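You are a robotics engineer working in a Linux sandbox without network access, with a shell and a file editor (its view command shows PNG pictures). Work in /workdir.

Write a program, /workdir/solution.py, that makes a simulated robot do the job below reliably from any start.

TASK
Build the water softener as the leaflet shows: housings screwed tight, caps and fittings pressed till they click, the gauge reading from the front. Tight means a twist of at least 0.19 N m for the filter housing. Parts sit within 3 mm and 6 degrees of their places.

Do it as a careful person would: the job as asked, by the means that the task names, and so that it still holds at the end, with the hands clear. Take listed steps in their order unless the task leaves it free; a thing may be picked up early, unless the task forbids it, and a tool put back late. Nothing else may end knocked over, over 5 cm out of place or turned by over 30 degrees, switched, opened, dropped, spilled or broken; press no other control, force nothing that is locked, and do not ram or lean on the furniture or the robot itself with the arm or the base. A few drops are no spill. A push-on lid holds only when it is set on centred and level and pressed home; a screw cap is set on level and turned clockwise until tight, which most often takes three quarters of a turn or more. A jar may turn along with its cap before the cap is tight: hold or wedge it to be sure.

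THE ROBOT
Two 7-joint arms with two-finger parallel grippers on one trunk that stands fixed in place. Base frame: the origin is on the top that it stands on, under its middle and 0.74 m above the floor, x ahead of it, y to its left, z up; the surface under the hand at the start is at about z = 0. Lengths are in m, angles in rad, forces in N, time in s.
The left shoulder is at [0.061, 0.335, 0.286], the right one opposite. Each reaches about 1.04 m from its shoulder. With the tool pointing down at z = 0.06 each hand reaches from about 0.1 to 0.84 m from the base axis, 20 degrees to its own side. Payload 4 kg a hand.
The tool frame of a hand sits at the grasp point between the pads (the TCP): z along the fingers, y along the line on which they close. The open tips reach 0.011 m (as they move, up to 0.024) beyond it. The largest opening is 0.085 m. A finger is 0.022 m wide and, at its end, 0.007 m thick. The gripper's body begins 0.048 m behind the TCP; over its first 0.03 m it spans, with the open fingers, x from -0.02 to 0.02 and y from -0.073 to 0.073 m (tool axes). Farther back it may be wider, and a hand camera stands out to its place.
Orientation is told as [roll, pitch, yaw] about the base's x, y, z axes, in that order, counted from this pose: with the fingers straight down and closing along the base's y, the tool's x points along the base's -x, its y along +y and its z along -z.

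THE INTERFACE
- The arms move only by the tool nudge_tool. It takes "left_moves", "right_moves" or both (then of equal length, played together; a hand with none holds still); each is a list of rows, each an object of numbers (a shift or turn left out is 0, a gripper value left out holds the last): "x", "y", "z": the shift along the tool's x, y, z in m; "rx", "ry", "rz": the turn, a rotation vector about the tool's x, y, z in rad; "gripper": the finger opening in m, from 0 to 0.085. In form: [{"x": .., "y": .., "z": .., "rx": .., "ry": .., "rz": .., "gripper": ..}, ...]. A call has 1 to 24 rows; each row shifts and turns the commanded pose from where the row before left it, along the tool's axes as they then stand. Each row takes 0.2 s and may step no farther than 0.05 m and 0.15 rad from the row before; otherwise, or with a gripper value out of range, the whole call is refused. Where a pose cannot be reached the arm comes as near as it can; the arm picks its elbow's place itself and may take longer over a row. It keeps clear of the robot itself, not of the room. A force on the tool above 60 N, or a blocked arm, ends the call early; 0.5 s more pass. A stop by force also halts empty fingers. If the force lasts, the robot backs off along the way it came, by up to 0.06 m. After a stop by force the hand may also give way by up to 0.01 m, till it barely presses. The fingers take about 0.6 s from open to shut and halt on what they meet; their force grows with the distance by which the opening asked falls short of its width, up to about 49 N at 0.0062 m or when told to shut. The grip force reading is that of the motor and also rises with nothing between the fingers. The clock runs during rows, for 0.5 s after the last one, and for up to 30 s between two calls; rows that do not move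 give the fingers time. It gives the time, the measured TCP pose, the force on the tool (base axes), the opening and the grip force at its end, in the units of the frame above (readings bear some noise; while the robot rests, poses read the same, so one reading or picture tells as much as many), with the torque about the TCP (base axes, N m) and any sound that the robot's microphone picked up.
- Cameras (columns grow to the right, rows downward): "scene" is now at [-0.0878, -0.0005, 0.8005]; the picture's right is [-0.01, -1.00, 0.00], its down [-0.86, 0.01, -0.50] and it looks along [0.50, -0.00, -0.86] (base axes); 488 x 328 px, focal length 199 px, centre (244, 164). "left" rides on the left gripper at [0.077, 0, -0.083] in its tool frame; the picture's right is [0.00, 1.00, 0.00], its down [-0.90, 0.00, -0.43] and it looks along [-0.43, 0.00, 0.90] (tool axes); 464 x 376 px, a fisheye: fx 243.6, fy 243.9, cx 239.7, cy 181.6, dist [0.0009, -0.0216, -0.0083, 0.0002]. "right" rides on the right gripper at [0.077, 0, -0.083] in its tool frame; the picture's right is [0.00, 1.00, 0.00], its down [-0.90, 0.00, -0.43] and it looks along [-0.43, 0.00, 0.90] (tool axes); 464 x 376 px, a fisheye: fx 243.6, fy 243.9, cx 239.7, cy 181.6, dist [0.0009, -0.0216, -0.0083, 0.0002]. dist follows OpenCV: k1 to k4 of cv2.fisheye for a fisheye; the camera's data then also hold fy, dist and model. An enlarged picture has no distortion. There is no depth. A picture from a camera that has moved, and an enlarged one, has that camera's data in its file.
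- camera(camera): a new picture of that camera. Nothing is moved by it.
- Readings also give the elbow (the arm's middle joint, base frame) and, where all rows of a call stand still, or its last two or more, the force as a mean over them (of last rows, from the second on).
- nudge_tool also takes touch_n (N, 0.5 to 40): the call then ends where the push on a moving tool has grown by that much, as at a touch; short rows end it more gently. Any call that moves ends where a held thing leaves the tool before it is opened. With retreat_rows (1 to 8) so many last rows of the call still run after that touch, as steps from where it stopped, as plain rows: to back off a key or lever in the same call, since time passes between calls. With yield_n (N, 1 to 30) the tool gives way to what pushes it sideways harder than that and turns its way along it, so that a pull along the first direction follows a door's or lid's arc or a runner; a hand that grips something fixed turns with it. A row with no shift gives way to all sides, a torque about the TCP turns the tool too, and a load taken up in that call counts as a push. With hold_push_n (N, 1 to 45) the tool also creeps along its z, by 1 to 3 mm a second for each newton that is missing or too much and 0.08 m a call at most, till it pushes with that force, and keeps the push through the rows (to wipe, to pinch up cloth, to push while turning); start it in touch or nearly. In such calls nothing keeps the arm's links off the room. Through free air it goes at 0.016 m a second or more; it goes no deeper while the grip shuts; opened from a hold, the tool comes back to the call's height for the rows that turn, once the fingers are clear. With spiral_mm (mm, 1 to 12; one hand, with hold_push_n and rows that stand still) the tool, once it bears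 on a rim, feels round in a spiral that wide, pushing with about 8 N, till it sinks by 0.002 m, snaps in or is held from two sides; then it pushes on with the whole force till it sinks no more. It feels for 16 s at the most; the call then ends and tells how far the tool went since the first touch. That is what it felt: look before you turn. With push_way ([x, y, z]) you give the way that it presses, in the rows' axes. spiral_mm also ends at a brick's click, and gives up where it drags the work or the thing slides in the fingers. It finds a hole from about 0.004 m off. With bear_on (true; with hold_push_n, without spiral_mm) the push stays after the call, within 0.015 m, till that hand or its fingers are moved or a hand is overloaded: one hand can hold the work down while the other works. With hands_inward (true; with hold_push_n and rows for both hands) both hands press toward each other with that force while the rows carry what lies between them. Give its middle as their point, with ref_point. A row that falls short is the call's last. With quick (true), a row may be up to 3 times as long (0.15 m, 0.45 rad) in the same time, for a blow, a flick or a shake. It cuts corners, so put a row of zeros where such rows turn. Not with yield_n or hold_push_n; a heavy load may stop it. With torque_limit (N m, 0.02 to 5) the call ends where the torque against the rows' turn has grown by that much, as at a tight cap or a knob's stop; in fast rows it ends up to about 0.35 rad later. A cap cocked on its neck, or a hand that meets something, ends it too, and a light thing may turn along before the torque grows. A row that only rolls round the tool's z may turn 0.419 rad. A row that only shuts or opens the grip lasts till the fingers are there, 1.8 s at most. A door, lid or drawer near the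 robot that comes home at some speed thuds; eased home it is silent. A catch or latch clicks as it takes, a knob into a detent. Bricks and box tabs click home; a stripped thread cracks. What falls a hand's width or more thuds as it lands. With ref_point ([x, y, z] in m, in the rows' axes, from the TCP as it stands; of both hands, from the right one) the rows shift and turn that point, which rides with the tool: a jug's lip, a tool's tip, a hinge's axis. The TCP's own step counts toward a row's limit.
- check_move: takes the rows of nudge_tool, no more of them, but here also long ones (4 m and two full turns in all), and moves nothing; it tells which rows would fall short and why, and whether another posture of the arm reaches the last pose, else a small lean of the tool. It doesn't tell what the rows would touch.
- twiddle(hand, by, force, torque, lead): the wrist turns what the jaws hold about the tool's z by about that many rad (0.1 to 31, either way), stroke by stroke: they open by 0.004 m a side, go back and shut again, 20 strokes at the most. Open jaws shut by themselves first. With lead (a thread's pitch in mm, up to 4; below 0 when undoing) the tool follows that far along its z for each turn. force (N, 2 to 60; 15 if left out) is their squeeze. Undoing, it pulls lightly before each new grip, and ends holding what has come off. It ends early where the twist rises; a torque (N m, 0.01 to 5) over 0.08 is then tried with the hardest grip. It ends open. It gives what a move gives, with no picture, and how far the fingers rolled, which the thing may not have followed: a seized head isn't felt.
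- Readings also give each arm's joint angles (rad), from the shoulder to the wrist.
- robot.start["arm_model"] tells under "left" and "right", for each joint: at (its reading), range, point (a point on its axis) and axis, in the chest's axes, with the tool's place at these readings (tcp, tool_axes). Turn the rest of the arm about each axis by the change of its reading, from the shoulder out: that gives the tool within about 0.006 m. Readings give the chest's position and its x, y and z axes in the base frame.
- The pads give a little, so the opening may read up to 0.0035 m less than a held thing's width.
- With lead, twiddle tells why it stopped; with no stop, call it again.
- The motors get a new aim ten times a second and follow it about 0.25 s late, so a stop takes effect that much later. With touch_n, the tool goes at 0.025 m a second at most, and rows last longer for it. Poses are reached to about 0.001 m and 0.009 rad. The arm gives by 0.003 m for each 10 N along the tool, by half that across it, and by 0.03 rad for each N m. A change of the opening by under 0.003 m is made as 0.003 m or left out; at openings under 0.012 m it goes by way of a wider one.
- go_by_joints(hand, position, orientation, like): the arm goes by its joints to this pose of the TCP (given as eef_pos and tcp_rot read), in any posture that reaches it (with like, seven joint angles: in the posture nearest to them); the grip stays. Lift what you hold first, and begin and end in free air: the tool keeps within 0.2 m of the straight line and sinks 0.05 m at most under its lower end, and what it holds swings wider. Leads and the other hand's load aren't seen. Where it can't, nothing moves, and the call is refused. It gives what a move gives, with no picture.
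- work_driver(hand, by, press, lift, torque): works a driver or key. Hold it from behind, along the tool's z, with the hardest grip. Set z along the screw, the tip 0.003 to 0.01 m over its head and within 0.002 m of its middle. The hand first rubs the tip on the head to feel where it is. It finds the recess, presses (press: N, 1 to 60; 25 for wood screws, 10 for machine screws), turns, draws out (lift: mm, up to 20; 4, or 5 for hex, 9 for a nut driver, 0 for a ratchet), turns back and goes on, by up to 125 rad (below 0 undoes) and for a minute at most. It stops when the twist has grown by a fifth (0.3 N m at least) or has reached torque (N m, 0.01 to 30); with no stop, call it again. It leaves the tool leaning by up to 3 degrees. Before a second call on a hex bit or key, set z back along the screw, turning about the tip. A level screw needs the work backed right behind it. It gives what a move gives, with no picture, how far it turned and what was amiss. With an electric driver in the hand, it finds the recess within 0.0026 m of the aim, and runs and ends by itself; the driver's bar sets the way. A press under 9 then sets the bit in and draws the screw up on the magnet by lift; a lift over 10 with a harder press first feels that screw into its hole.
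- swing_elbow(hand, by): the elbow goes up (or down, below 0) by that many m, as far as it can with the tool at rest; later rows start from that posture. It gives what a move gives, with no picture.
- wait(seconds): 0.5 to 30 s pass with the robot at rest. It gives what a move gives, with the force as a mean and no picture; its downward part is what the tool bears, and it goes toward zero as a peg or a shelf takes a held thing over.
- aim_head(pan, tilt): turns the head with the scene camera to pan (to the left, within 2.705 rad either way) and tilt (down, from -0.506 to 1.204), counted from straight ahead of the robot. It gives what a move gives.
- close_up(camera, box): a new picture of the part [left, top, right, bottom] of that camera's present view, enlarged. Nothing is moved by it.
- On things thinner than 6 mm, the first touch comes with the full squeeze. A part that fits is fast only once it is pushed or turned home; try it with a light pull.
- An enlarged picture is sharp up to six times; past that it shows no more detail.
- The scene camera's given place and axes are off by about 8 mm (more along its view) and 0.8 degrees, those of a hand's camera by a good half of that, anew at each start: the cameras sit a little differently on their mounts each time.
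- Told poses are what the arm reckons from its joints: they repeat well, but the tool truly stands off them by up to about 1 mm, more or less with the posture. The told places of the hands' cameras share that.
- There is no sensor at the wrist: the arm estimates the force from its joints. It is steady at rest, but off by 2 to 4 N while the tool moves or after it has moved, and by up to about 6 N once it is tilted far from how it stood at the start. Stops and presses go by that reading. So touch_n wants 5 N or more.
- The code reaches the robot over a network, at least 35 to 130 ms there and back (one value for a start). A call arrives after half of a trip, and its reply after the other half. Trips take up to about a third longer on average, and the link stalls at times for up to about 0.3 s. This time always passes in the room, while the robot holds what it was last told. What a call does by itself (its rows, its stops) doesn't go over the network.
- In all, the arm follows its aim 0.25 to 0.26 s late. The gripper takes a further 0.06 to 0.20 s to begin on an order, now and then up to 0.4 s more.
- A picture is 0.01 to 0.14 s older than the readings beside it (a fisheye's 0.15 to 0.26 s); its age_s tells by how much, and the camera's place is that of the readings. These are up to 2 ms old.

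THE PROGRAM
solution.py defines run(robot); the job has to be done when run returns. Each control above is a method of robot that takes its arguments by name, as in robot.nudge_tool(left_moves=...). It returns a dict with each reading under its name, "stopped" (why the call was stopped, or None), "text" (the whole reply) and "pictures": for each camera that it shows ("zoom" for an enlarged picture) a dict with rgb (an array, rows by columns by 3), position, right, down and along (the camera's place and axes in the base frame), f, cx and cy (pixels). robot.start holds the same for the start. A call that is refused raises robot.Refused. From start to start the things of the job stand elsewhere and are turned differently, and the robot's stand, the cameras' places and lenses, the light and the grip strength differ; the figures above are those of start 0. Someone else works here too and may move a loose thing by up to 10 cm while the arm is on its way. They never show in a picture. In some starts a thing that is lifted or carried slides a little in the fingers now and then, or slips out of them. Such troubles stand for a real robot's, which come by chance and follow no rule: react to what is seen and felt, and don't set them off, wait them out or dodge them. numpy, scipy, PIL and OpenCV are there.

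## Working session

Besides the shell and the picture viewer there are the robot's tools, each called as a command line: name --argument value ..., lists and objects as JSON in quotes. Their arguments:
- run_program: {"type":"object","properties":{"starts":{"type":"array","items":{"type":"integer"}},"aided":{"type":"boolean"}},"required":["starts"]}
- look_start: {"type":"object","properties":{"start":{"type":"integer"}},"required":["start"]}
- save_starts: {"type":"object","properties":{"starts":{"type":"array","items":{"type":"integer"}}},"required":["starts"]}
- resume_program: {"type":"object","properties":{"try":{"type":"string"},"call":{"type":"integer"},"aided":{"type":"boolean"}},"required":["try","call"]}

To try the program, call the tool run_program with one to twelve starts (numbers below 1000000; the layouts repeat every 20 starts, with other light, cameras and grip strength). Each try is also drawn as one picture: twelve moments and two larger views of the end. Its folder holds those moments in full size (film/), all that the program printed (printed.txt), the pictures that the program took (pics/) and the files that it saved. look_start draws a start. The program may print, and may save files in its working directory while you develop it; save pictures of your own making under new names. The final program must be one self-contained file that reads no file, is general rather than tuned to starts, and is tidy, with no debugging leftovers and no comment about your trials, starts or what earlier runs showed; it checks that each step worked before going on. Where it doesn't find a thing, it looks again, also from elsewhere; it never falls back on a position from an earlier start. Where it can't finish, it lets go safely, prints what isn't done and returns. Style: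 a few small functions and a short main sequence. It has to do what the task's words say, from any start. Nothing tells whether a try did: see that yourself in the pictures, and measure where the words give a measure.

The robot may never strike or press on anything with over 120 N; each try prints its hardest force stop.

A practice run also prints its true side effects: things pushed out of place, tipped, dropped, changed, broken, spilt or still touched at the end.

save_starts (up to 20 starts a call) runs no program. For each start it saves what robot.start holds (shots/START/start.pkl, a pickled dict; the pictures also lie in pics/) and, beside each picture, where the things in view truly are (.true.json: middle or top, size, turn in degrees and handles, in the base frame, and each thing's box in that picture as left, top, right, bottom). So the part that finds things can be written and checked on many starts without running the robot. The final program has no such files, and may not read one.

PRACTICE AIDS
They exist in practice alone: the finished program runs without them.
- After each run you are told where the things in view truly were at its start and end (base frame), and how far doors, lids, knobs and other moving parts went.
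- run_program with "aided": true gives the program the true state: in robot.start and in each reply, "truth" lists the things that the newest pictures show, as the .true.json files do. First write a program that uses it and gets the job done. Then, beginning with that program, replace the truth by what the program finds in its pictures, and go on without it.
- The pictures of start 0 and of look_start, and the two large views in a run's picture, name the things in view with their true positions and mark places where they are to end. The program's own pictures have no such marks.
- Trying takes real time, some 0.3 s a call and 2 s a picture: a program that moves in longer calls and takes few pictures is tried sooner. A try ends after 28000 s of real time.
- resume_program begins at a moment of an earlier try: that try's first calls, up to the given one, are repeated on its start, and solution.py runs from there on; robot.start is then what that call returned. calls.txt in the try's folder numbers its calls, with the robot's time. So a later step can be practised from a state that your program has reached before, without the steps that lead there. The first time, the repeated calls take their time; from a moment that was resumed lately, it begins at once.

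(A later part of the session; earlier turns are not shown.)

```bash
cd /workdir && wc -l src/*.py && cat src/a_head.py src/b_arm.py
```

```text
  156 src/a_head.py
  143 src/b_arm.py
  246 src/c_plan.py
  276 src/d_see.py
  160 src/e_find.py
  305 src/f_work.py
   41 src/x_drop.py
   27 src/x_probe.py
   55 src/x_survey.py
   85 src/z_dev.py
 1494 total
"""Builds the water softener of the leaflet with two arms and their cameras.

Lengths are in metres. A part's frame stands in the middle of its foot, with z up its axis. The base's frame stands on
the table under its middle, with x to the right and y to the back as seen from its front.
"""
from collections import Counter, namedtuple
from dataclasses import dataclass
from itertools import product

import cv2
import numpy as np
from scipy.ndimage import map_coordinates
from scipy.optimize import least_squares
from scipy.spatial import ConvexHull
from scipy.spatial.distance import cdist
from scipy.spatial.transform import Rotation


# A colour is log(red / green) + j log(green / blue), or for the greys the log of their brightness against the ground.
RED, ORANGE, YELLOW, BRASS, GREEN, BLUE = 1 + 0.07j, 0.6 + 0.6j, 0.17 + 0.8j, 0.2 + 0.55j, -0.55 + 0.45j, -0.38 - 0.52j
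COLLAR, NEEDLE, WHITE, GREY, BLACK = 0.6 * BLUE, 0.6 * RED, 0.6, -0.35, -0.8


# An upright cylinder. Of one with a wall, which is the band round a clear tube, only the near side shows. One with a
# face is a disc that shows only from above (1) or from below (-1). The weight tells how much its outline counts.
Drum = namedtuple("Drum", "bottom top radius x y wall face weight", defaults=(0, 0, 0, 0, 1))


@dataclass(frozen=True)
class Kind:
    name: str
    body: tuple             # drums
    looks: tuple            # pairs of a colour (None: any) and the drum that shows it
    low: float              # height of the fingertips over the foot in a grasp
    squeeze: float          # how far the opening asked falls short of the width
    joint: str              # "rest", "click" or "screw"
    entry: float            # how far above its seat the foot first meets what it goes on
    sure: float             # the least match in an enlarged picture
    hole: float = 0         # radius of the hole that tells its foot from its top

    @property
    def radius(self):
        return self.body[0].radius

    @property
    def height(self):
        return self.body[-1].top

    @property
    def mark(self):
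        """The height of the middle of what shows best."""
        return self.height / 2 if self.hole else (self.looks[0][1].bottom + self.looks[0][1].top) / 2


def cartridge(name, colour):
    looks = ((colour, Drum(0.0015, 0.0651, 0.0174)), (None, Drum(0.0665, 0.0735, 0.0058, weight=1.5)),
             (None, Drum(0.0651, 0.0651, 0.0174, face=1)))
    return Kind(f"{name} cartridge", (Drum(0, 0.066, 0.0175), Drum(0.066, 0.073, 0.0058)), looks, 0.04, 0.007, "rest", 0.031, 0.5)


def nipple(name, colour):
    looks = (colour, Drum(0.0004, 0.0247, 0.0082)), (colour, Drum(0.0247, 0.0425, 0.0061))
    return Kind(f"{name} nipple", (Drum(0, 0.024, 0.0085), Drum(0.024, 0.043, 0.007)), looks, 0.015, 0.01, "click", 0.009, 0.35)


RING = Kind("sealing ring", (Drum(0, 0.009, 0.016),), ((RED, Drum(0.0006, 0.0087, 0.016)),), 0.0015, 0.004, "rest", 0.04, 0.55)
SEDIMENT, RESIN, CARBON = cartridge("sediment", WHITE), cartridge("resin", ORANGE), cartridge("carbon", BLACK)
CAP = Kind("cartridge cap", (Drum(0, 0.014, 0.012),), ((YELLOW, Drum(0.0006, 0.0124, 0.012)),), 0.004, 0.01, "click", 0.007, 0.55, 0.0058)
HOUSING = Kind("filter housing", (Drum(0, 0.111, 0.029),),
               ((COLLAR, Drum(0.002, 0.014, 0.029, wall=0.0015)), (None, Drum(0.014, 0.111, 0.0275, weight=0.5))),
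               0.085, 0.007, "screw", 0.1, 0.45)
INLET, OUTLET = nipple("inlet", BLUE), nipple("outlet", GREEN)
KNOB = Kind("blending knob", (Drum(0, 0.02, 0.013),), ((BLACK, Drum(0.0006, 0.0187, 0.013)),), 0.006, 0.01, "click", 0.009, 0.55, 0.004)
GAUGE = Kind("pressure gauge", (Drum(0, 0.022, 0.016),),
             ((WHITE, Drum(0.022, 0.022, 0.0136, face=1)), (None, Drum(0, 0, 0.016, face=-1)), (None, Drum(0, 0.021, 0.016, weight=0.5))),
             0.006, 0.01, "click", 0.009, 0.55, 0.0058)

BASE_HALF, BASE_TOP = np.array([0.138, 0.066]), 0.034
POSTS = [(x, 0.028) for x in (-0.09, 0, 0.09)]
FITTINGS = {INLET: (-0.115, -0.043, 0.0125), OUTLET: (0.115, -0.043, 0.0125),
            KNOB: (0.04, -0.043, 0.0035), GAUGE: (-0.04, -0.043, 0.0055)}       # x, y and radius of socket or pin
FITTING_TOP = 0.043
STEPS = ([(RING, (*post, 0.046)) for post in POSTS]
         + [(kind, (*post, 0.055)) for kind, post in zip((SEDIMENT, RESIN, CARBON), POSTS)]
         + [(CAP, (*post, 0.121)) for post in POSTS]
         + [(HOUSING, (*post, 0.035)) for post in POSTS]
         + [(kind, (x, y, BASE_TOP)) for kind, (x, y, _) in FITTINGS.items()])

BASE_CORNERS = np.array([(*(BASE_HALF * corner), BASE_TOP - 0.002) for corner in ((1, 1), (-1, 1), (-1, -1), (1, -1))])
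FLOORS = (0, 0.004)         # the table and a tray

EAST, NORTH = np.eye(6)[:2]
DOWN = np.diag([-1.0, 1.0, -1.0])
HEADINGS, LYING = np.arange(24) * np.pi / 12, np.pi / 2
HOVER = 0.07
CAMERA = np.array([0.077, 0, -0.083])       # in the tool frame
ROBOT_PILLARS = np.array([(0, 0, 0.05, 0.09), (0.045, 0, 0.033, 0.09), (0, 0, 0.03, 0.9), (-0.08, 0, 0.06, 0.9),
                          (0.06, 0.33, 0.058, 0.36), (0.06, -0.33, 0.058, 0.36)])      # x, y, radius, top
ROBOT_OUTLINE = np.array([(0.06, 0.35), (0.06, -0.35), (-0.15, 0.25), (-0.15, -0.25)])


class Trouble(Exception):
    """An attempt at a step has to be given up."""


class Blocked(Trouble):
    """A grasp did not work and should not be tried again."""


# ---------------------------------------------------------------- geometry

def frame(position=(0, 0, 0), axes=np.eye(3)):
    position, axes = np.asarray(position, float), np.asarray(axes, float)
    out = np.zeros(np.broadcast_shapes(position.shape[:-1], axes.shape[:-2]) + (4, 4))
    out[..., :3, :3], out[..., :3, 3], out[..., 3, 3] = axes, position, 1
    return out


def turn(axis, angle):
    vector = np.asarray(angle, float)[..., None] * (np.eye(3)["xyz".index(axis)] if isinstance(axis, str) else axis)
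    return Rotation.from_rotvec(vector.reshape(-1, 3)).as_matrix().reshape(vector.shape[:-1] + (3, 3))


def spin(angle):
    return frame(axes=turn("z", angle))


def raised(pose, by):
    return frame((0, 0, by)) @ pose


def carry(pose, points):
    """The points, given in the frame of a pose (or of each of many), in the outer frame."""
    return np.asarray(points) @ np.swapaxes(pose[..., :3, :3], -1, -2) + pose[..., None, :3, 3]


def gap(a, b):
    """Distance and angle between two poses."""
    return np.linalg.norm(a[:3, 3] - b[:3, 3]), Rotation.from_matrix(a[:3, :3].T @ b[:3, :3]).magnitude()


def fingertip(width):
    """How far the fingertips reach beyond the TCP at this opening."""
    return 0.024 - 0.0572 * (1 - np.sqrt(1 - ((width / 2 - 0.006) / 0.0572) ** 2))


def hand_spheres(width):
    """Fingers, gripper, camera and wrist as rows of x, y, z, radius in the tool frame."""
    tip, half = fingertip(width), width / 2
    side = [(x, half + y, tip - z, 0) for x in (-0.011, 0, 0.011) for y in (0, 0.008) for z in (0, 0.018)]
    side += [(0, half + 0.008, tip - 0.036, 0.014), (0, half + 0.017, tip - 0.053, 0.016), (0, 0.05, -0.068, 0.023),
             (0, 0.018, -0.085, 0.037), (0.078, 0.025, -0.1, 0.022), (0.055, 0.028, -0.165, 0.026)]
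    middle = [(0.078, 0, -0.095, 0.022), (0.05, 0, -0.12, 0.025)] + [(0, 0, z, 0.046) for z in (-0.135, -0.19, -0.25, -0.31)]
    return np.vstack([side, np.array(side) * (1, -1, 1, 1), middle])


# ---------------------------------------------------------------- arms

class Arm:
    """One arm: its kinematics, its last readings and its plain moves."""

    def __init__(self, robot, side):
        self.robot, self.side = robot, side
        model, chest = robot.start["arm_model"][side], np.array(robot.start["chest position"])
        self.at, self.limits = np.array(model["at"]), np.array(model["range"])
        self.pivots, self.axes = model["point"] + chest, [a / np.linalg.norm(a) for a in np.array(model["axis"])]
        self.tool = frame(model["tcp"] + chest, np.transpose(model["tool_axes"]))
        self.upright, pivots, axes = (x[0] for x in self.forward(np.zeros((1, 7))))
        self.shoulder = np.r_[pivots[0, :2], pivots[1, 2]]
        self.lengths = np.diff(np.r_[pivots[1::2, 2], self.upright[2, 3]])
        self.sense = np.round(axes[:, 1] + axes[:, 2])
        self.held = None                        # the thing in the hand and its pose in the tool frame
        self.clicked = False
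        self.keep(robot.start)
        self.aim = self.pose                    # the commanded pose
        self.lens, self.mount = View(robot.start["pictures"][side]), np.eye(4)
        self.camera = np.linalg.inv(self.pose) @ self.lens.pose

    def keep(self, reply):
        self.pose = frame(reply[f"{self.side}_eef_pos"], Rotation.from_euler("xyz", reply[f"{self.side}_tcp_rot"]).as_matrix() @ DOWN)
        self.joints, self.width = np.array(reply[f"{self.side}_joint angles"]), reply[f"{self.side}_gripper_width"]
        self.squeeze = reply[f"{self.side}_grip_force"]
        self.clicked |= "snap" in str(reply.get("heard"))
        if self.held and "left the tool" in str(reply.get("stopped")):
            self.aim = self.pose
            raise Trouble("it slipped out of the fingers")
        return reply

    def forward(self, joints):
        """Tool poses, joint pivots and joint axes of many postures."""
        link, pivots, axes = frame(np.zeros((len(joints), 3))), [], []
        for angle, pivot, axis in zip((joints - self.at).T, self.pivots, self.axes):
            pivots.append(link[:, :3, :3] @ pivot + link[:, :3, 3])
            axes.append(link[:, :3, :3] @ axis)
            rotation = turn(axis, angle)
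            link = link @ frame(pivot - rotation @ pivot, rotation)
        return link @ self.tool, np.stack(pivots, 1), np.stack(axes, 1)

    def solve(self, poses):
        """Elbow-up postures for many poses, and each one's least room to a joint's end (below 0: out of reach)."""
        upper, fore, hand = self.lengths
        x, y, z = (poses[:, :3, 3] - hand * poses[:, :3, 2] - self.shoulder).T
        elbow = np.arccos(np.clip((x * x + y * y + z * z - upper ** 2 - fore ** 2) / (2 * upper * fore), -1, 1))
        swing = np.arctan2(y, x)
        lift = np.arctan2(np.hypot(x, y), z) - np.arctan2(fore * np.sin(elbow), upper + fore * np.cos(elbow))
        m = (turn("z", swing) @ turn("y", lift + elbow)).transpose(0, 2, 1) @ poses[:, :3, :3] @ self.upright[:3, :3].T
        flip = np.where(m[:, 0, 2] < -abs(m[:, 1, 2]), -1, 1)
        wrist = (np.arctan2(flip * m[:, 1, 2], flip * m[:, 0, 2]), flip * np.arccos(np.clip(m[:, 2, 2], -1, 1)),
                 np.arctan2(flip * m[:, 2, 1], -flip * m[:, 2, 0]))
        joints = np.column_stack([swing, lift, 0 * x, elbow, *wrist]) * self.sense
        room = np.minimum(joints - self.limits[:, 0], self.limits[:, 1] - joints) - (0, 0, 0, 0, 0.1, 0, 0.15)
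        return joints, np.minimum(room.min(1), elbow - 0.3)

    def body(self, joints, width, load=None):
        """Spheres that cover the hand, its load and the arm's links in many postures: middles and radii."""
        poses, pivots, _ = self.forward(joints)
        spheres = hand_spheres(width) if load is None else np.vstack([hand_spheres(width), load])
        links = np.stack([pivots[:, 3] + t * (pivots[:, 5] - pivots[:, 3]) for t in (0, 0.25, 0.5, 0.75)]
                         + [(pivots[:, 3] * 2 + pivots[:, 1]) / 3], 1)
        return np.concatenate([carry(poses, spheres[:, :3]), links], 1), np.r_[spheres[:, 3], [0.052] * 5]

    def rows(self, goal, step, start=None):
        """The rows of a straight line from the commanded pose."""
        start = self.aim if start is None else start
        shift, twist = goal[:3, 3] - start[:3, 3], Rotation.from_matrix(start[:3, :3].T @ goal[:3, :3]).as_rotvec()
        count = int(max(np.linalg.norm(shift) / step, np.linalg.norm(twist) / 0.14)) + 1
        axes = start[:3, :3] @ turn(twist, np.arange(count) / count)
        return [dict(zip(("x", "y", "z", "rx", "ry", "rz"), np.r_[shift @ a, twist] / count)) for a in axes]

    def nudge(self, rows, **options):
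        return self.keep(self.robot.nudge_tool(**{f"{self.side}_moves": rows}, **options))

    def slide(self, goal, step=0.04, rest=0, **options):
        """Goes straight to a pose and rests there for some rows; tells whether nothing stopped it."""
        rows = self.rows(goal, step) + [{}] * rest
        for first in range(0, len(rows), 24):
            reply = self.nudge(rows[first:first + 24], **options)
            if reply["stopped"] or any("out of reach" in key for key in reply):
                self.aim = self.pose
                return False
        self.aim = goal
        return True

    def swing(self, goal, joints):
        """Goes to a pose by the joints; tells whether the robot found a way."""
        orientation = Rotation.from_matrix(goal[:3, :3] @ DOWN).as_euler("xyz")
        try:
            reply = self.keep(self.robot.go_by_joints(hand=self.side, position=goal[:3, 3].tolist(),
                                                      orientation=orientation.tolist(), like=joints.tolist()))
        except self.robot.Refused:
            return False
        self.aim = self.pose if reply["stopped"] else goal
        return not reply["stopped"]

    def rise(self, by):
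        self.slide(raised(self.aim, by), 0.02)

    def lower(self, goal):
        """Goes slowly to a pose; tells whether it touched something first."""
        return not self.slide(goal, 0.0025, rest=1, touch_n=8)

    def grip(self, width):
        self.nudge([{"gripper": float(np.clip(width, 0, 0.085))}])

    def holds(self, width):
        return -0.0036 < self.width - width < 0.002 and self.squeeze > 6

    def push(self, force, **options):
        """Presses straight down with this force and eases off again."""
        way = (-self.pose[2, :3]).tolist()
        reply = self.nudge([{}] * 10, hold_push_n=min(force, 45), push_way=way, **options)
        if force > 45 and not self.clicked:
            reply = self.nudge(self.rows(raised(self.aim, -0.012), 0.001), touch_n=force - 45)
        if "limit" not in str(reply["stopped"]):
            self.nudge([{}] * 6, hold_push_n=2, push_way=way)
        self.aim = self.pose

    def look(self, point=None, span=0):
        """The view of the hand's camera at rest: all of it, or enlarged to this span round a point."""
        self.keep(self.robot.wait(seconds=0.5))
        self.aim, self.lens.pose = self.pose, self.pose @ self.mount @ self.camera
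        correction = self.pose @ self.mount @ np.linalg.inv(self.pose)
        if point is None:
            return View(self.robot.camera(camera=self.side)["pictures"][self.side], correction)
        half = np.clip(span / 2 * self.lens.picture["f"] / np.linalg.norm(point - self.lens.eye), 39, 150)
        middle = np.clip(self.lens.project(point), half, np.array(self.lens.logs.shape[1::-1]) - half)
        box = [int(side) for side in (*(middle - half), *(middle + half))]
        return View(self.robot.close_up(camera=self.side, box=box)["pictures"]["zoom"], correction)

    def load(self):
        """Spheres that cover the held thing, in the tool frame."""
        if self.held is None:
            return None
        thing, pose = self.held
        ring = thing.kind.radius * np.column_stack([np.cos(HEADINGS[::3]), np.sin(HEADINGS[::3]), np.zeros(8)])
        points = np.vstack([ring + (0, 0, z) for z in np.linspace(0, thing.kind.height, 3)] + [np.zeros(3)])
        return np.column_stack([carry(pose, points), np.zeros(len(points))])
```

```bash
cd /workdir && cat src/c_plan.py
```

```text
# ---------------------------------------------------------------- the table and the plans made for it

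@dataclass(eq=False)
class Thing:
    kind: Kind
    pose: np.ndarray
    seated: bool = False

    @property
    def pitch(self):
        """0 if it stands upright, a quarter turn if it lies, half a turn if it is upside down."""
        return LYING * np.round(np.arccos(np.clip(self.pose[2, 2], -1, 1)) / LYING)

    @property
    def middle(self):
        return carry(self.pose, [(0, 0, self.kind.height / 2)])[0]

    @property
    def place(self):
        """The point under its middle on which it rests."""
        return self.middle - (0, 0, self.kind.radius if self.pitch == LYING else self.kind.height / 2)

    def pillars(self):
        """Upright cylinders that cover it, as rows of x, y, radius, top."""
        kind = self.kind
        if self.pitch == 0:
            return [(*self.pose[:2, 3], drum.radius, self.pose[2, 3] + drum.top) for drum in kind.body]
        axis = carry(self.pose, np.outer(np.linspace(0, kind.height, 5), (0, 0, 1)))
        return [(x, y, kind.radius, z + kind.radius * np.sin(self.pitch)) for x, y, z in axis]


def resting(kind, places, headings, pitch):
    """The poses of a part that rests on each of these places in each of these headings."""
    middles = np.reshape(places, (-1, 1, 3)) + (0, 0, kind.radius if pitch == LYING else kind.height / 2)
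    return (frame(middles, turn("z", headings) @ turn("y", pitch)) @ frame((0, 0, -kind.height / 2))).reshape(-1, 4, 4)


class Table:
    """What is known to stand where."""

    def __init__(self):
        self.base, self.things = None, []
        self.spots = []         # flat places on which parts were found standing
        self.glimpses = []      # places where the scene camera clearly showed a part

    def move_base(self, pose):
        for thing in self.things:
            if thing.seated:
                thing.pose = pose @ np.linalg.inv(self.base) @ thing.pose
        self.base = pose

    def missing(self):
        return Counter(kind for kind, _ in STEPS) - Counter(thing.kind for thing in self.things)

    def places(self):
        return np.array([self.base[:3, 3], *self.spots, *self.glimpses, *(thing.place for thing in self.things)])

    def off_base(self, points):
        return (abs((points[..., :2] - self.base[:2, 3]) @ self.base[:2, :2]) - BASE_HALF).max(-1)

    def pillars(self, without):
        studs = [(*post, *size) for post in POSTS for size in ((0.0245, 0.046), (0.006, 0.086))]
        studs = np.array(studs + [(*fitting, FITTING_TOP) for fitting in FITTINGS.values()])
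        studs[:, :2] = studs[:, :2] @ self.base[:2, :2].T + self.base[:2, 3]
        return np.array([*studs, *(pillar for thing in self.things if thing is not without for pillar in thing.pillars())])

    def room(self, points):
        """How far points stay inside the space taken to be free of the leaflet and the walls. It stands on the area
        that the robot and the parts span, widens a little upward and takes in the elbows' ways round the shoulders."""
        places, flat, height = self.places()[:, :2], points.reshape(-1, 3)[:, :2], points[..., 2]
        sides = ConvexHull(np.vstack([places, carry(self.base, BASE_CORNERS)[:, :2], ROBOT_OUTLINE])).equations
        outside = (points[..., :2] @ sides[:, :2].T + sides[:, 2]).max(-1)
        from_place, from_shoulder = (cdist(flat, some).min(1).reshape(height.shape) for some in (places, ROBOT_PILLARS[-2:, :2]))
        over_table = np.minimum(0.55 * height - np.minimum(outside, from_place - 0.05), 0.15 - outside)
        return np.maximum(over_table, np.minimum(0.38 - from_shoulder, height - 0.4))

    def distance(self, points, without=None, robot=True):
        """How far points are from the nearest known thing."""
        pillars = np.vstack([self.pillars(without), ROBOT_PILLARS]) if robot else self.pillars(without)
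        flat, height = points.reshape(-1, 3)[:, :2], points[..., 2]
        beside = (cdist(flat, pillars[:, :2]) - pillars[:, 2]).reshape(*height.shape, len(pillars))
        clear = np.maximum(beside, height[..., None] - pillars[:, 3]).min(-1)
        return np.minimum(clear, np.maximum(self.off_base(points), height - BASE_TOP))

    def clearance(self, points, radii, without=None, robot=True):
        """How far each sphere stays from everything."""
        return np.min([self.distance(points, without, robot), points[..., 2], self.room(points)], 0) - radii

    def admits(self, thing):
        """Whether a thing could be where it seems to be without standing in another."""
        return self.distance(thing.middle[None], thing)[0] > 0.6 * min(thing.kind.radius, thing.kind.height / 2)


@dataclass
class Plan:
    cost: float
    arm: Arm
    width: float            # of the part between the fingers
    grasp: np.ndarray       # the tool's pose in the part's frame
    goal: np.ndarray        # the part's pose at the end
    final: bool = False     # the goal is its seat


def opening(width):
    return min(width + 0.014, 0.085)


def pinches(point, width, headings, centred=False):
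    """Tool poses in these headings and in several leans whose fingertips reach down to a point."""
    poses = []
    for lean in np.arange(7) * 0.15:
        out = 0.011 * np.cos(lean) if centred else np.clip(0.0015 / max(np.tan(lean), 1e-6), 0.003, 0.011)
        axes = turn("y", lean) @ DOWN
        pose = frame((out, 0, 0) - axes @ (-0.011, 0, fingertip(width)), axes) @ spin([0, np.pi][:1 + (lean > 0)])
        poses.append((frame(point, turn("z", headings))[:, None] @ pose).reshape(-1, 4, 4))
    return np.concatenate(poses)


def grasps(thing):
    """The ways to hold a thing, by its sides or by its ends: each as its width and its tool poses."""
    kind, across = thing.kind, 2 * thing.kind.radius
    if thing.pitch != LYING:
        return [(across, pinches(thing.place + (0, 0, kind.low), across, HEADINGS))]
    along = np.arctan2(thing.pose[1, 2], thing.pose[0, 2]) + HEADINGS[::12]
    flank = carry(thing.pose, [(0, 0, max(0.3 * kind.height, 0.0135))])[0] - (0, 0, min(kind.radius - 0.002, 0.011))
    ways = [(across, pinches(flank, across, along, True)), (kind.height, pinches(thing.middle, kind.height, along + np.pi / 2))]
    return [way for way in ways if way[0] < 0.075]


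def rate(arm, table, poses, width, rise, without=None):
    """The cost of coming down to each pose from a height above it, and the posture up there."""
    low, low_room = arm.solve(poses)
    high, high_room = arm.solve(raised(poses, rise))
    room, lean = np.minimum(low_room, high_room), np.arccos(np.clip(-poses[:, 2, 2], -1, 1))
    cost = 8 * np.maximum(0.25 - room, 0) + 3 * np.maximum(abs(high - low).max(1) - 0.5, 0) + lean + 1.5 * lean ** 2 + 0.5 * (lean > 0.1)
    cost[room < 0.03] = np.inf
    for some in np.array_split(np.flatnonzero(room >= 0.03), 1 + len(poses) // 300):
        if len(some):
            points, radii = arm.body(low[some], width)
            clear = table.clearance(points, radii, without)
            cost[some] += np.where(clear.min(1) > 0.0005, 0, np.inf) + (np.maximum(1 - clear[:, radii > 0] / 0.025, 0) ** 2).sum(1)
    return cost, high


def plan_move(arms, table, thing, goals, rise, shunned=()):
    """The cheapest arm and grasp that take a thing from where it is to one of the goal poses."""
    best = None
    for (rank, arm), (width, picks) in product(enumerate(arms), grasps(thing)):
        cost, pick_joints = rate(arm, table, picks, opening(width), HOVER, thing)
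        detour = np.linalg.norm(thing.middle - arm.shoulder) - np.linalg.norm(thing.middle - arms[1 - rank].shoulder)
        cost += 0.6 * abs(pick_joints - arm.joints).max(1) + 2.5 * rank + 25 * max(detour - 0.05, 0)
        for pose in shunned:
            cost[(abs(picks[:, :3, 1] @ pose[:3, 1]) > 0.9) & (np.linalg.norm(picks[:, :2, 3] - pose[:2, 3], axis=1) < 0.03)] = np.inf
        chosen = [i for i in np.argsort(cost)[:max(2000 // len(goals), 12)] if np.isfinite(cost[i])]
        if not chosen:
            continue
        holds = np.linalg.inv(thing.pose) @ picks[chosen]
        place_cost, place_joints = rate(arm, table, (goals @ holds[:, None]).reshape(-1, 4, 4), opening(width), rise, thing)
        way = abs(place_joints.reshape(len(chosen), -1, 7) - pick_joints[chosen, None]).max(2)
        total = cost[chosen, None] + place_cost.reshape(way.shape) + 0.8 * way
        i, j = np.unravel_index(total.argmin(), total.shape)
        if total[i, j] < (best.cost if best else np.inf):
            best = Plan(total[i, j], arm, width, holds[i], goals[j])
    return best


def routes(arm, goal):
    """Ever higher ways to a pose, each as its stops and their postures: directly, or by way of the line's middle."""
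    for level in np.arange(min(arm.aim[2, 3], goal[2, 3]), 0.42, 0.02):
        start, end = (raised(pose, max(level - pose[2, 3], 0)) for pose in (arm.aim, goal))
        joints, room = arm.solve(np.array([start, end]))
        if level <= arm.aim[2, 3]:
            joints[0], room[0] = arm.joints, 1
        if room.min() > 0:
            yield [start, end], joints
            middle = frame((start[:3, 3] + end[:3, 3]) / 2, arm.forward(joints.mean(0)[None])[0][0, :3, :3])
            between, room = arm.solve(middle[None])
            if room > 0:
                yield [start, middle, end], np.vstack([joints[0], between, joints[1]])


def travel(arm, table, goal):
    """Takes the hand to a pose, as low over the table as clears everything on the way."""
    best = -0.03, None, None
    for stops, joints in routes(arm, goal):
        way = np.linspace(joints[:-1], joints[1:], 24).reshape(-1, 7)
        clear = table.clearance(*arm.body(way, arm.width, arm.load()), arm.held and arm.held[0], False).min()
        if clear > best[0] + 0.002:
            best = clear, stops, joints
        if clear > 0.014:
            break
    _, stops, joints = best
    if stops is None:
        raise Trouble("there is no free way for the hand")
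    if stops[0][2, 3] > arm.aim[2, 3] + 0.002:
        arm.slide(stops[0])
    for stop, posture in zip(stops[1:], joints[1:]):
        if not arm.swing(stop, posture):
            hops = np.linspace(arm.joints, posture, 5)[1:-1]
            if not (all(arm.swing(*hop) for hop in zip(arm.forward(hops)[0], hops)) and arm.swing(stop, posture)):
                raise Trouble("the arm did not get there")
    if stops[-1][2, 3] > goal[2, 3] + 0.002:
        arm.slide(goal)


def make_room(idle, busy, table, poses):
    """Moves the idle arm aside if it stands in the way of the other one's poses."""
    stops = np.vstack([busy.joints, busy.solve(np.array(poses))[0]])
    swept = busy.body(np.concatenate([np.linspace(a, b, 6) for a, b in zip(stops, stops[1:])]), 0.06)

    def distance(joints, others, sizes):
        """As seen from above, so that the arms never cross."""
        others, sizes = others[:, sizes > 0.02, :2].reshape(-1, 2), np.tile(sizes[sizes > 0.02], len(others))
        points, radii = idle.body(joints, idle.width)
        return np.array([(cdist(p[radii > 0.01, :2], others) - sizes - radii[radii > 0.01, None]).min() for p in points])

    if distance(idle.joints[None], *swept)[0] > 0.06:
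        return
    places = np.array([idle.shoulder * (1, 1, 0) + (reach * np.cos(a), reach * np.sin(a), 0.3) for a in HEADINGS for reach in (0.2, 0.28, 0.38, 0.5)])
    places = places[((places[:, 0] > 0.17) | (places[:, 1] / idle.shoulder[1] > 0.5)) & (table.room(places) > 0.05)]
    parks = frame(places[:, None], turn("z", HEADINGS[::4]) @ DOWN).reshape(-1, 4, 4)
    cost, joints = rate(idle, table, parks, idle.width, 0)
    free = np.isfinite(cost)
    cost[free] += 0.5 * abs(joints[free] - idle.joints).max(1) - 40 * np.minimum(distance(joints[free], *swept), 0.18)
    standing = busy.body(busy.joints[None], busy.width)
    for i in np.argsort(cost)[:min(free.sum(), 60)]:
        cost[i] -= 100 - 100 * max(0.04 - distance(np.linspace(idle.joints, joints[i], 8)[2:], *standing).min(), 0)
    travel(idle, table, parks[cost.argmin()])


def go(arms, arm, table, *poses):
    """Takes an arm to the first of some poses, with the other one out of the way of them all."""
    arms.sort(key=lambda other: other is not arm)
    make_room(arms[1], arm, table, poses)
    travel(arm, table, poses[0])


def withdraw(arm, table):
    """Draws the hand from wherever it starts up and in, to the space over the work area."""
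    pose = raised(arm.aim, max(0.3 - arm.aim[2, 3], 0))
    inward = (table.base[:3, 3] + arm.shoulder) / 2 - pose[:3, 3]
    poses = frame(pose[:3, 3] + np.outer(np.arange(8) / 10, inward * (1, 1, 0)), pose[:3, :3])
    clear = table.clearance(*arm.body(arm.solve(poses)[0], arm.width), robot=False).min(1)
    arm.slide(poses[np.minimum(clear, 0.04).argmax()])
```

```bash
cd /workdir && cat src/d_see.py
```

```text
# ---------------------------------------------------------------- seeing

class View:
    """A picture and the camera that took it."""

    def __init__(self, picture, correction=np.eye(4)):
        self.picture, self.shades = picture, {}
        self.pose = correction @ frame(picture["position"], np.column_stack([picture[axis] for axis in ("right", "down", "along")]))
        self.logs = np.log(cv2.GaussianBlur(picture["rgb"].astype(np.float32), (0, 0), 0.7) + 10)

    @property
    def eye(self):
        return self.pose[:3, 3]

    def project(self, points):
        camera, local = self.picture, (points - self.eye) @ self.pose[:3, :3]
        flat = local[..., :2] / np.maximum(local[..., 2:], 1e-3)
        if camera.get("model") == "fisheye":
            off = np.linalg.norm(flat, axis=-1, keepdims=True) + 1e-9
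            angle = np.arctan(off)
            flat = flat / off * angle * np.polyval([*camera["dist"][::-1], 1], angle ** 2)
        return flat * (camera["f"], camera.get("fy", camera["f"])) + (camera["cx"] - 0.5, camera["cy"] - 0.5)

    def shade(self, colour):
        """How much each pixel is of a colour: about 1 on it and 0 on grey. Without a colour: all three channels."""
        if colour is None:
            return self.logs / 0.3
        if colour not in self.shades:
            hue = (self.logs[..., 0] - self.logs[..., 1]) + 1j * (self.logs[..., 1] - self.logs[..., 2])
            if isinstance(colour, complex):
                shade = np.maximum((hue / colour).real - 1.2 * abs((hue / colour).imag), 0)
            else:
                shade = (self.logs.mean(2) - 4.5) / colour - 2 * abs(hue)
            self.shades[colour] = shade.astype(np.float32)[..., None]
        return self.shades[colour]

    def sample(self, colour, pixels):
        """The shade at these pixels; not a number outside the picture."""
        shade, at = self.shade(colour), np.moveaxis(pixels[..., ::-1], -1, 0)
        return np.stack([map_coordinates(shade[..., i], at, order=1, cval=np.nan) for i in range(shade.shape[2])], -1)

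    def contrast(self, colour, lines, band):
        """For each piece of some closed lines: how clearly the colour ends there, and its length in the picture."""
        pixels = self.project(lines)
        step = np.roll(pixels, -1, 1) - np.roll(pixels, 1, 1)
        length = np.linalg.norm(step, axis=-1) + 1e-9
        normal = step[..., ::-1] * (1, -1) / length[..., None]
        normal *= np.sign(np.sum(normal * (pixels - pixels.mean(1, keepdims=True)) * length[..., None], (1, 2)))[:, None, None]
        normal *= np.maximum(band * self.picture["f"] / np.linalg.norm(lines[:, :1] - self.eye, axis=-1), 1.5)[..., None]
        shades = self.sample(colour, pixels + np.multiply.outer((-1.2, -0.5, 0.5, 1.2), normal))
        drop = (shades[0] + shades[1] - shades[2] - shades[3]) / 2
        return np.nan_to_num(np.tanh(2 * (np.linalg.norm(drop, axis=-1) / 2 if colour is None else drop[..., 0]))), length


def outline(drum, eyes):
    """The closed line round what is seen of a drum from each of these points."""
    x, y, z = (eyes - (drum.x, drum.y, 0)).T[..., None]
    facing, half = np.arctan2(y, x), np.arccos(np.minimum(drum.radius / np.hypot(x, y), 1))
    arc, flank = np.linspace(-1, 1, 21), np.linspace(1, 0, 8)[1:-1]
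    upper = np.where((z > drum.top) & (not drum.wall), facing + np.pi + arc * (np.pi - half), facing - arc * half)
    lower = np.where((z < drum.bottom) & (not drum.wall), facing + np.pi - arc * (np.pi - half), facing + arc * half)
    angles = np.hstack([upper, facing - half + 0 * flank, lower, facing + half + 0 * flank])
    up = np.r_[1 + 0 * arc, flank, 0 * arc, flank[::-1]]
    radius, height = drum.radius - drum.wall * up, drum.bottom + (drum.top - drum.bottom) * up
    return np.stack([drum.x + radius * np.cos(angles), drum.y + radius * np.sin(angles), height + 0 * angles], -1)


def showing(drum, eyes):
    """How much a drum's outline counts from each of these points."""
    slope = (eyes[:, 2:] - drum.top) / np.linalg.norm(eyes, axis=1, keepdims=True)
    return drum.weight * (np.clip(3 * drum.face * slope - 0.3, 0, 1) if drum.face else 1)


def polygon(corners, pieces):
    return np.linspace(corners, np.roll(corners, -1, 0), pieces, endpoint=False, axis=1).reshape(-1, 3)


BOSS = Drum(BASE_TOP, 0.046, 0.0245)
BASE_EDGE = [(WHITE, polygon(BASE_CORNERS, 12))]
BASE_BOSSES = [(GREY, BOSS._replace(x=x, y=y)) for x, y in POSTS]
BASE_BRASS = [(BRASS, Drum(BASE_TOP, FITTING_TOP, radius, x, y)) for x, y, radius in FITTINGS.values()]
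BASE_MARKS = BASE_BOSSES + BASE_BRASS
TICK = polygon([(0.0085, -0.0005, 0), (0.0118, -0.0005, 0), (0.0118, 0.0005, 0), (0.0085, 0.0005, 0)], 2)
DIAL = ([(NEEDLE, polygon([(-0.0008, -0.0016, 0.022), (0.0009, -0.0027, 0.022), (-0.0082, -0.007, 0.022)], 5))] * 2
        + [(BLACK, carry(frame((0, -0.0015, 0.022), turn("z", angle)), TICK)) for angle in np.radians(np.arange(-30, 211, 30))])


def match(views, looks, poses, band):
    """How well the pictures show something of these looks at each pose, from about 0 to 1."""
    total = 0
    for view in views:
        eyes, pieces = np.einsum("nij,ni->nj", poses[:, :3, :3], view.eye - poses[:, :3, 3]), []
        for colour, shape in looks:
            lines, weight = (outline(shape, eyes), showing(shape, eyes)) if isinstance(shape, Drum) else (shape, 1)
            clear, length = view.contrast(colour, carry(poses, lines), band)
            pieces.append((clear, length * weight))
        clear, length = np.concatenate(pieces, 2)
        total = total + np.sum(clear * length, 1) / (length.sum(1) + 8)
    return total / len(views)


def climb(views, looks, pose, moves, steps, pivot=(0, 0, 0)):
    """Betters a pose by ever smaller moves, each a shift and a turn about the pivot; gives it with its match."""
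    moves = np.array(list(product((0, -1, 1), repeat=len(moves)))) @ np.array(moves, float)
    for step in steps:
        for _ in range(8):
            centre, rotations = carry(pose, [pivot])[0], Rotation.from_rotvec(step * moves[:, 3:]).as_matrix()
            trials = frame(centre + step * moves[:, :3] - rotations @ centre, rotations) @ pose
            scores = match(views, looks, trials, max(1.5 * step, 0.0006))
            pose = trials[scores.argmax()]
            if scores.argmax() == 0:
                break
    return pose, scores.max()


def peaks(scores, points, count, apart):
    """The indices of the best scores whose points lie apart."""
    scores, found = scores.copy(), []
    while len(found) < count and len(scores) and scores.max() > 0:
        found.append(scores.argmax())
        scores[np.linalg.norm(points - points[found[-1]], axis=1) < apart] = 0
    return found


def places_in(view, spacing, height):
    """A grid of the table's places that a view shows at this height."""
    grid = np.mgrid[-0.15:1:spacing, -0.85:0.85:spacing, 0:1].reshape(3, -1).T
    return grid[np.isfinite(view.sample(WHITE, view.project(grid + (0, 0, height))))[:, 0]]


def fit_base(view, pose, steps):
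    return climb([view], BASE_MARKS + BASE_EDGE, pose, [EAST, NORTH, (0, 0, 0, 0, 0, 9)], steps)


def find_base(view):
    """The likeliest pose of the base in a wide picture, and its match."""
    places = places_in(view, 0.007, BASE_TOP)
    bosses = places[peaks(match([view], [(GREY, BOSS)], frame(places), 0.006), places, 120, 0.015)]
    poses = (frame(bosses[:, None], turn("z", np.arange(72) * np.pi / 36)) @ frame((0, -POSTS[1][1], 0))).reshape(-1, 4, 4)
    scores = match([view], BASE_EDGE, poses, 0.008) + match([view], BASE_BOSSES, poses, 0.006)
    fits = [fit_base(view, pose, (0.004, 0.002)) for pose in poses[peaks(scores, poses[:, :3, 3], 4, 0.04)]]
    return max(fits, key=lambda fit: fit[1], default=(None, 0))


def sight_marks(view, base, marks, least):
    """Those of the base's marks that a view shows this clearly, each as its place on the base and in the room."""
    for colour, drum in marks:
        pose, clear = climb([view], [(colour, drum)], base, [EAST, NORTH], 0.002 / 2 ** np.arange(5))
        mark = np.array([(drum.x, drum.y, drum.top)])
        if clear > least:
            yield colour, mark, carry(pose, mark)


def refine_base(views, base, rough):
    """The base's pose by its sockets and pins, sought round a rough pose, and how many of them agree with it."""
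    sights = [(mark, place, view.eye[2] ** 2 / np.sum((place - view.eye) ** 2))
              for view in views for _, mark, place in sight_marks(view, rough, BASE_BRASS, 0.55)]

    def moved(x):
        return base @ frame((*x[:2], 0), turn("z", x[2]))

    def misses(x):
        return np.ravel([weight * (carry(moved(x), mark) - place)[0, :2] / 0.0005 for mark, place, weight in sights])

    x = least_squares(lambda x: np.r_[misses(x), x / (0.002, 0.002, 0.02)], np.zeros(3), loss="soft_l1", x_scale=0.001).x
    return moved(x), np.sum(np.hypot(*misses(x).reshape(-1, 2).T) < 2)


def calibrate(shots, base):
    """The camera's true place on the tool and the base's pose, from wide pictures of the base with their tool poses."""
    sights = []
    for picture, tool in shots:
        view = View(picture)
        rough, _ = fit_base(view, base, (0.008, 0.004, 0.002, 0.001))
        sights += [(view, view.pose, tool, mark, view.project(place), 1 if colour == BRASS else 0.5)
                   for colour, mark, place in sight_marks(view, rough, BASE_MARKS, 0.45)]

    def unpack(x):
        return frame(x[:3], Rotation.from_rotvec(x[3:6]).as_matrix()), base @ frame((*x[6:8], 0), turn("z", x[8]))

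    def misses(x):
        mount, pose = unpack(x)
        for view, told, tool, mark, pixel, weight in sights:
            view.pose = tool @ mount @ np.linalg.inv(tool) @ told
            yield weight * (view.project(carry(pose, mark)) - pixel)[0]
        yield x[:6] / np.repeat((0.02, 0.04), 3)

    result = least_squares(lambda x: np.concatenate(list(misses(x))), np.zeros(9), loss="soft_l1", f_scale=0.3, x_scale=0.001)
    return *unpack(result.x), len(sights), np.percentile(abs(result.fun), 75)


def around(place, reach, spacing):
    """A grid of level places round one."""
    side = np.arange(-(reach // spacing), reach // spacing + 1) * spacing
    return place + np.array([(x, y, 0) for x in side for y in side])


def flipped(pose, height):
    """A pose turned end for end about the point at this height on its axis."""
    return pose @ frame((0, 0, 2 * height), turn("x", np.pi))


def settle(views, kind, pose, steps):
    """Betters the pose of a thing that rests on the table, at the height that it has."""
    turning = [(0, 0, 0, 0, 0, 2 / kind.height)] * int(Thing(kind, pose).pitch == LYING)
    return climb(views, kind.looks, pose, [EAST, NORTH] + turning, steps, (0, 0, kind.mark))


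def locate(views, thing, reach):
    """The likeliest pose of a thing near its supposed one, standing, lying or upside down, and its match."""
    kind, spacing = thing.kind, min(thing.kind.radius / 3, 0.004)
    place = np.r_[carry(thing.pose, [(0, 0, kind.mark)])[0, :2], thing.place[2]]
    starts = [frame(around(np.zeros(3), reach, spacing)) @ thing.pose]
    starts += [resting(kind, around(place, reach, spacing), [0], pitch) for pitch in (0, np.pi)[:1 + (kind is GAUGE)] if pitch != thing.pitch]
    starts += [resting(kind, around(place, reach + kind.radius, 1.5 * spacing), headings, LYING) @ frame((0, 0, kind.height / 2 - kind.mark))
               for headings in (HEADINGS[::4], HEADINGS[2::4])]
    starts = [poses[match(views, kind.looks, poses, 1.3 * spacing).argmax()] for poses in starts]
    starts += [flipped(pose, kind.mark) for pose in starts if Thing(kind, pose).pitch == LYING and not kind.hole]
    fits = [settle(views, kind, pose, (0.002, 0.001, 0.0005)) for pose in starts]
    return fits[np.argmax([score + 0.03 * (i == 0) for i, (_, score) in enumerate(fits)])]


def right_way_round(view, kind, pose):
    """The pose of a thing with like ends, flipped if the end that faces the camera shows otherwise by its hole."""
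    hole, poses = Drum(0, 0, kind.hole, face=-1), [pose, flipped(pose, kind.height / 2)]
    for facing, other in (poses, poses[::-1]):
        if kind.hole and showing(hole, carry(np.linalg.inv(facing), [view.eye])) > 0.4:
            return facing if climb([view], [(None, hole)], facing, [EAST, NORTH], (0.0005, 0.00025))[1] > 0.55 else other
    return pose


def read_dial(views, pose):
    """The gauge's pose by the marks on its dial, and their match."""
    poses = frame(around(np.zeros(3), 0.0031, 0.001))[:, None] @ pose @ spin(np.arange(72) * np.pi / 36)
    scores = match(views, DIAL, poses.reshape(-1, 4, 4), 0.001)
    poses, moves = poses.reshape(-1, 4, 4), [EAST, NORTH, (0, 0, 0, *(90 * pose[:3, 2]))]
    fits = [climb(views, DIAL, poses[i], moves, (0.0004, 0.0002, 0.0001)) for i in peaks(scores + 1, poses[:, :3, 0], 4, 0.3)]
    return max(fits, key=lambda fit: fit[1])


def examine(views, thing, reach, trust=1, doubt=0.01):
    """The exact pose of a thing in enlarged pictures, or None. A thing that is expected there is taken on more trust.
    Several pictures also tell on what it stands, if they show it beyond doubt."""
    kind, (pose, _) = thing.kind, locate(views, thing, reach)
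    found = Thing(kind, pose)
    ray, height = views[0].eye - found.middle, found.place[2]
    floors = [height] + [floor for floor in FLOORS if len(views) > 1 and 0.001 < abs(floor - height) < 0.01]
    fits = [settle(views, kind, frame(ray / ray[2] * (floor - height)) @ pose, (0.0005, 0.00025, 0.00012)) for floor in floors]
    pose, _ = fits[np.argmax([score + doubt * (i == 0) for i, (_, score) in enumerate(fits)])]
    clear = settle(views[-1:], kind, pose, (0.0005,))[1]
    if kind is GAUGE and found.pitch == 0:
        pose, dial = read_dial(views, pose)
        clear = dial + 0.2
    else:
        pose = right_way_round(views[-1], kind, pose)
    return pose if clear * trust > kind.sure else None


def detect(view, kind, table):
    """The things of a kind that a wide picture may show and the table doesn't list, each with its match."""
    colour, drum = kind.looks[0]
    spacing = min(kind.radius / 2, 0.005)
    places = places_in(view, spacing, drum.top)
    places = places[cdist(places, table.places()).min(1) < 0.55]
    places[:, 2] = np.where(table.off_base(places) < 0, BASE_TOP, FLOORS[1])
    toward = (view.eye - places) * (1, 1, 0)
    fronts = places + (0, 0, (drum.top + drum.bottom) / 2) + 0.7 * drum.radius * toward / np.linalg.norm(toward, axis=1)[:, None]
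    shown = cv2.dilate(view.shade(colour), np.ones((9, 9)) if drum.wall else None)
    places = places[map_coordinates(shown, view.project(fronts).T[::-1], order=0) > 0.4]
    places = places[np.linalg.norm(places - view.eye, axis=1) < 1.6 * view.eye[2]]
    places = places[table.distance(places + (0, 0, 0.004)) > 0.002]
    scores = np.concatenate([match([view], kind.looks[:1], frame(some), 1.2 * spacing) for some in np.array_split(places, 8)])
    fits = [locate([view], Thing(kind, frame(places[i])), spacing) for i in peaks(scores - 0.15, places, 6, 1.7 * kind.radius)]
    return [(Thing(kind, pose), clear) for pose, clear in fits]
```

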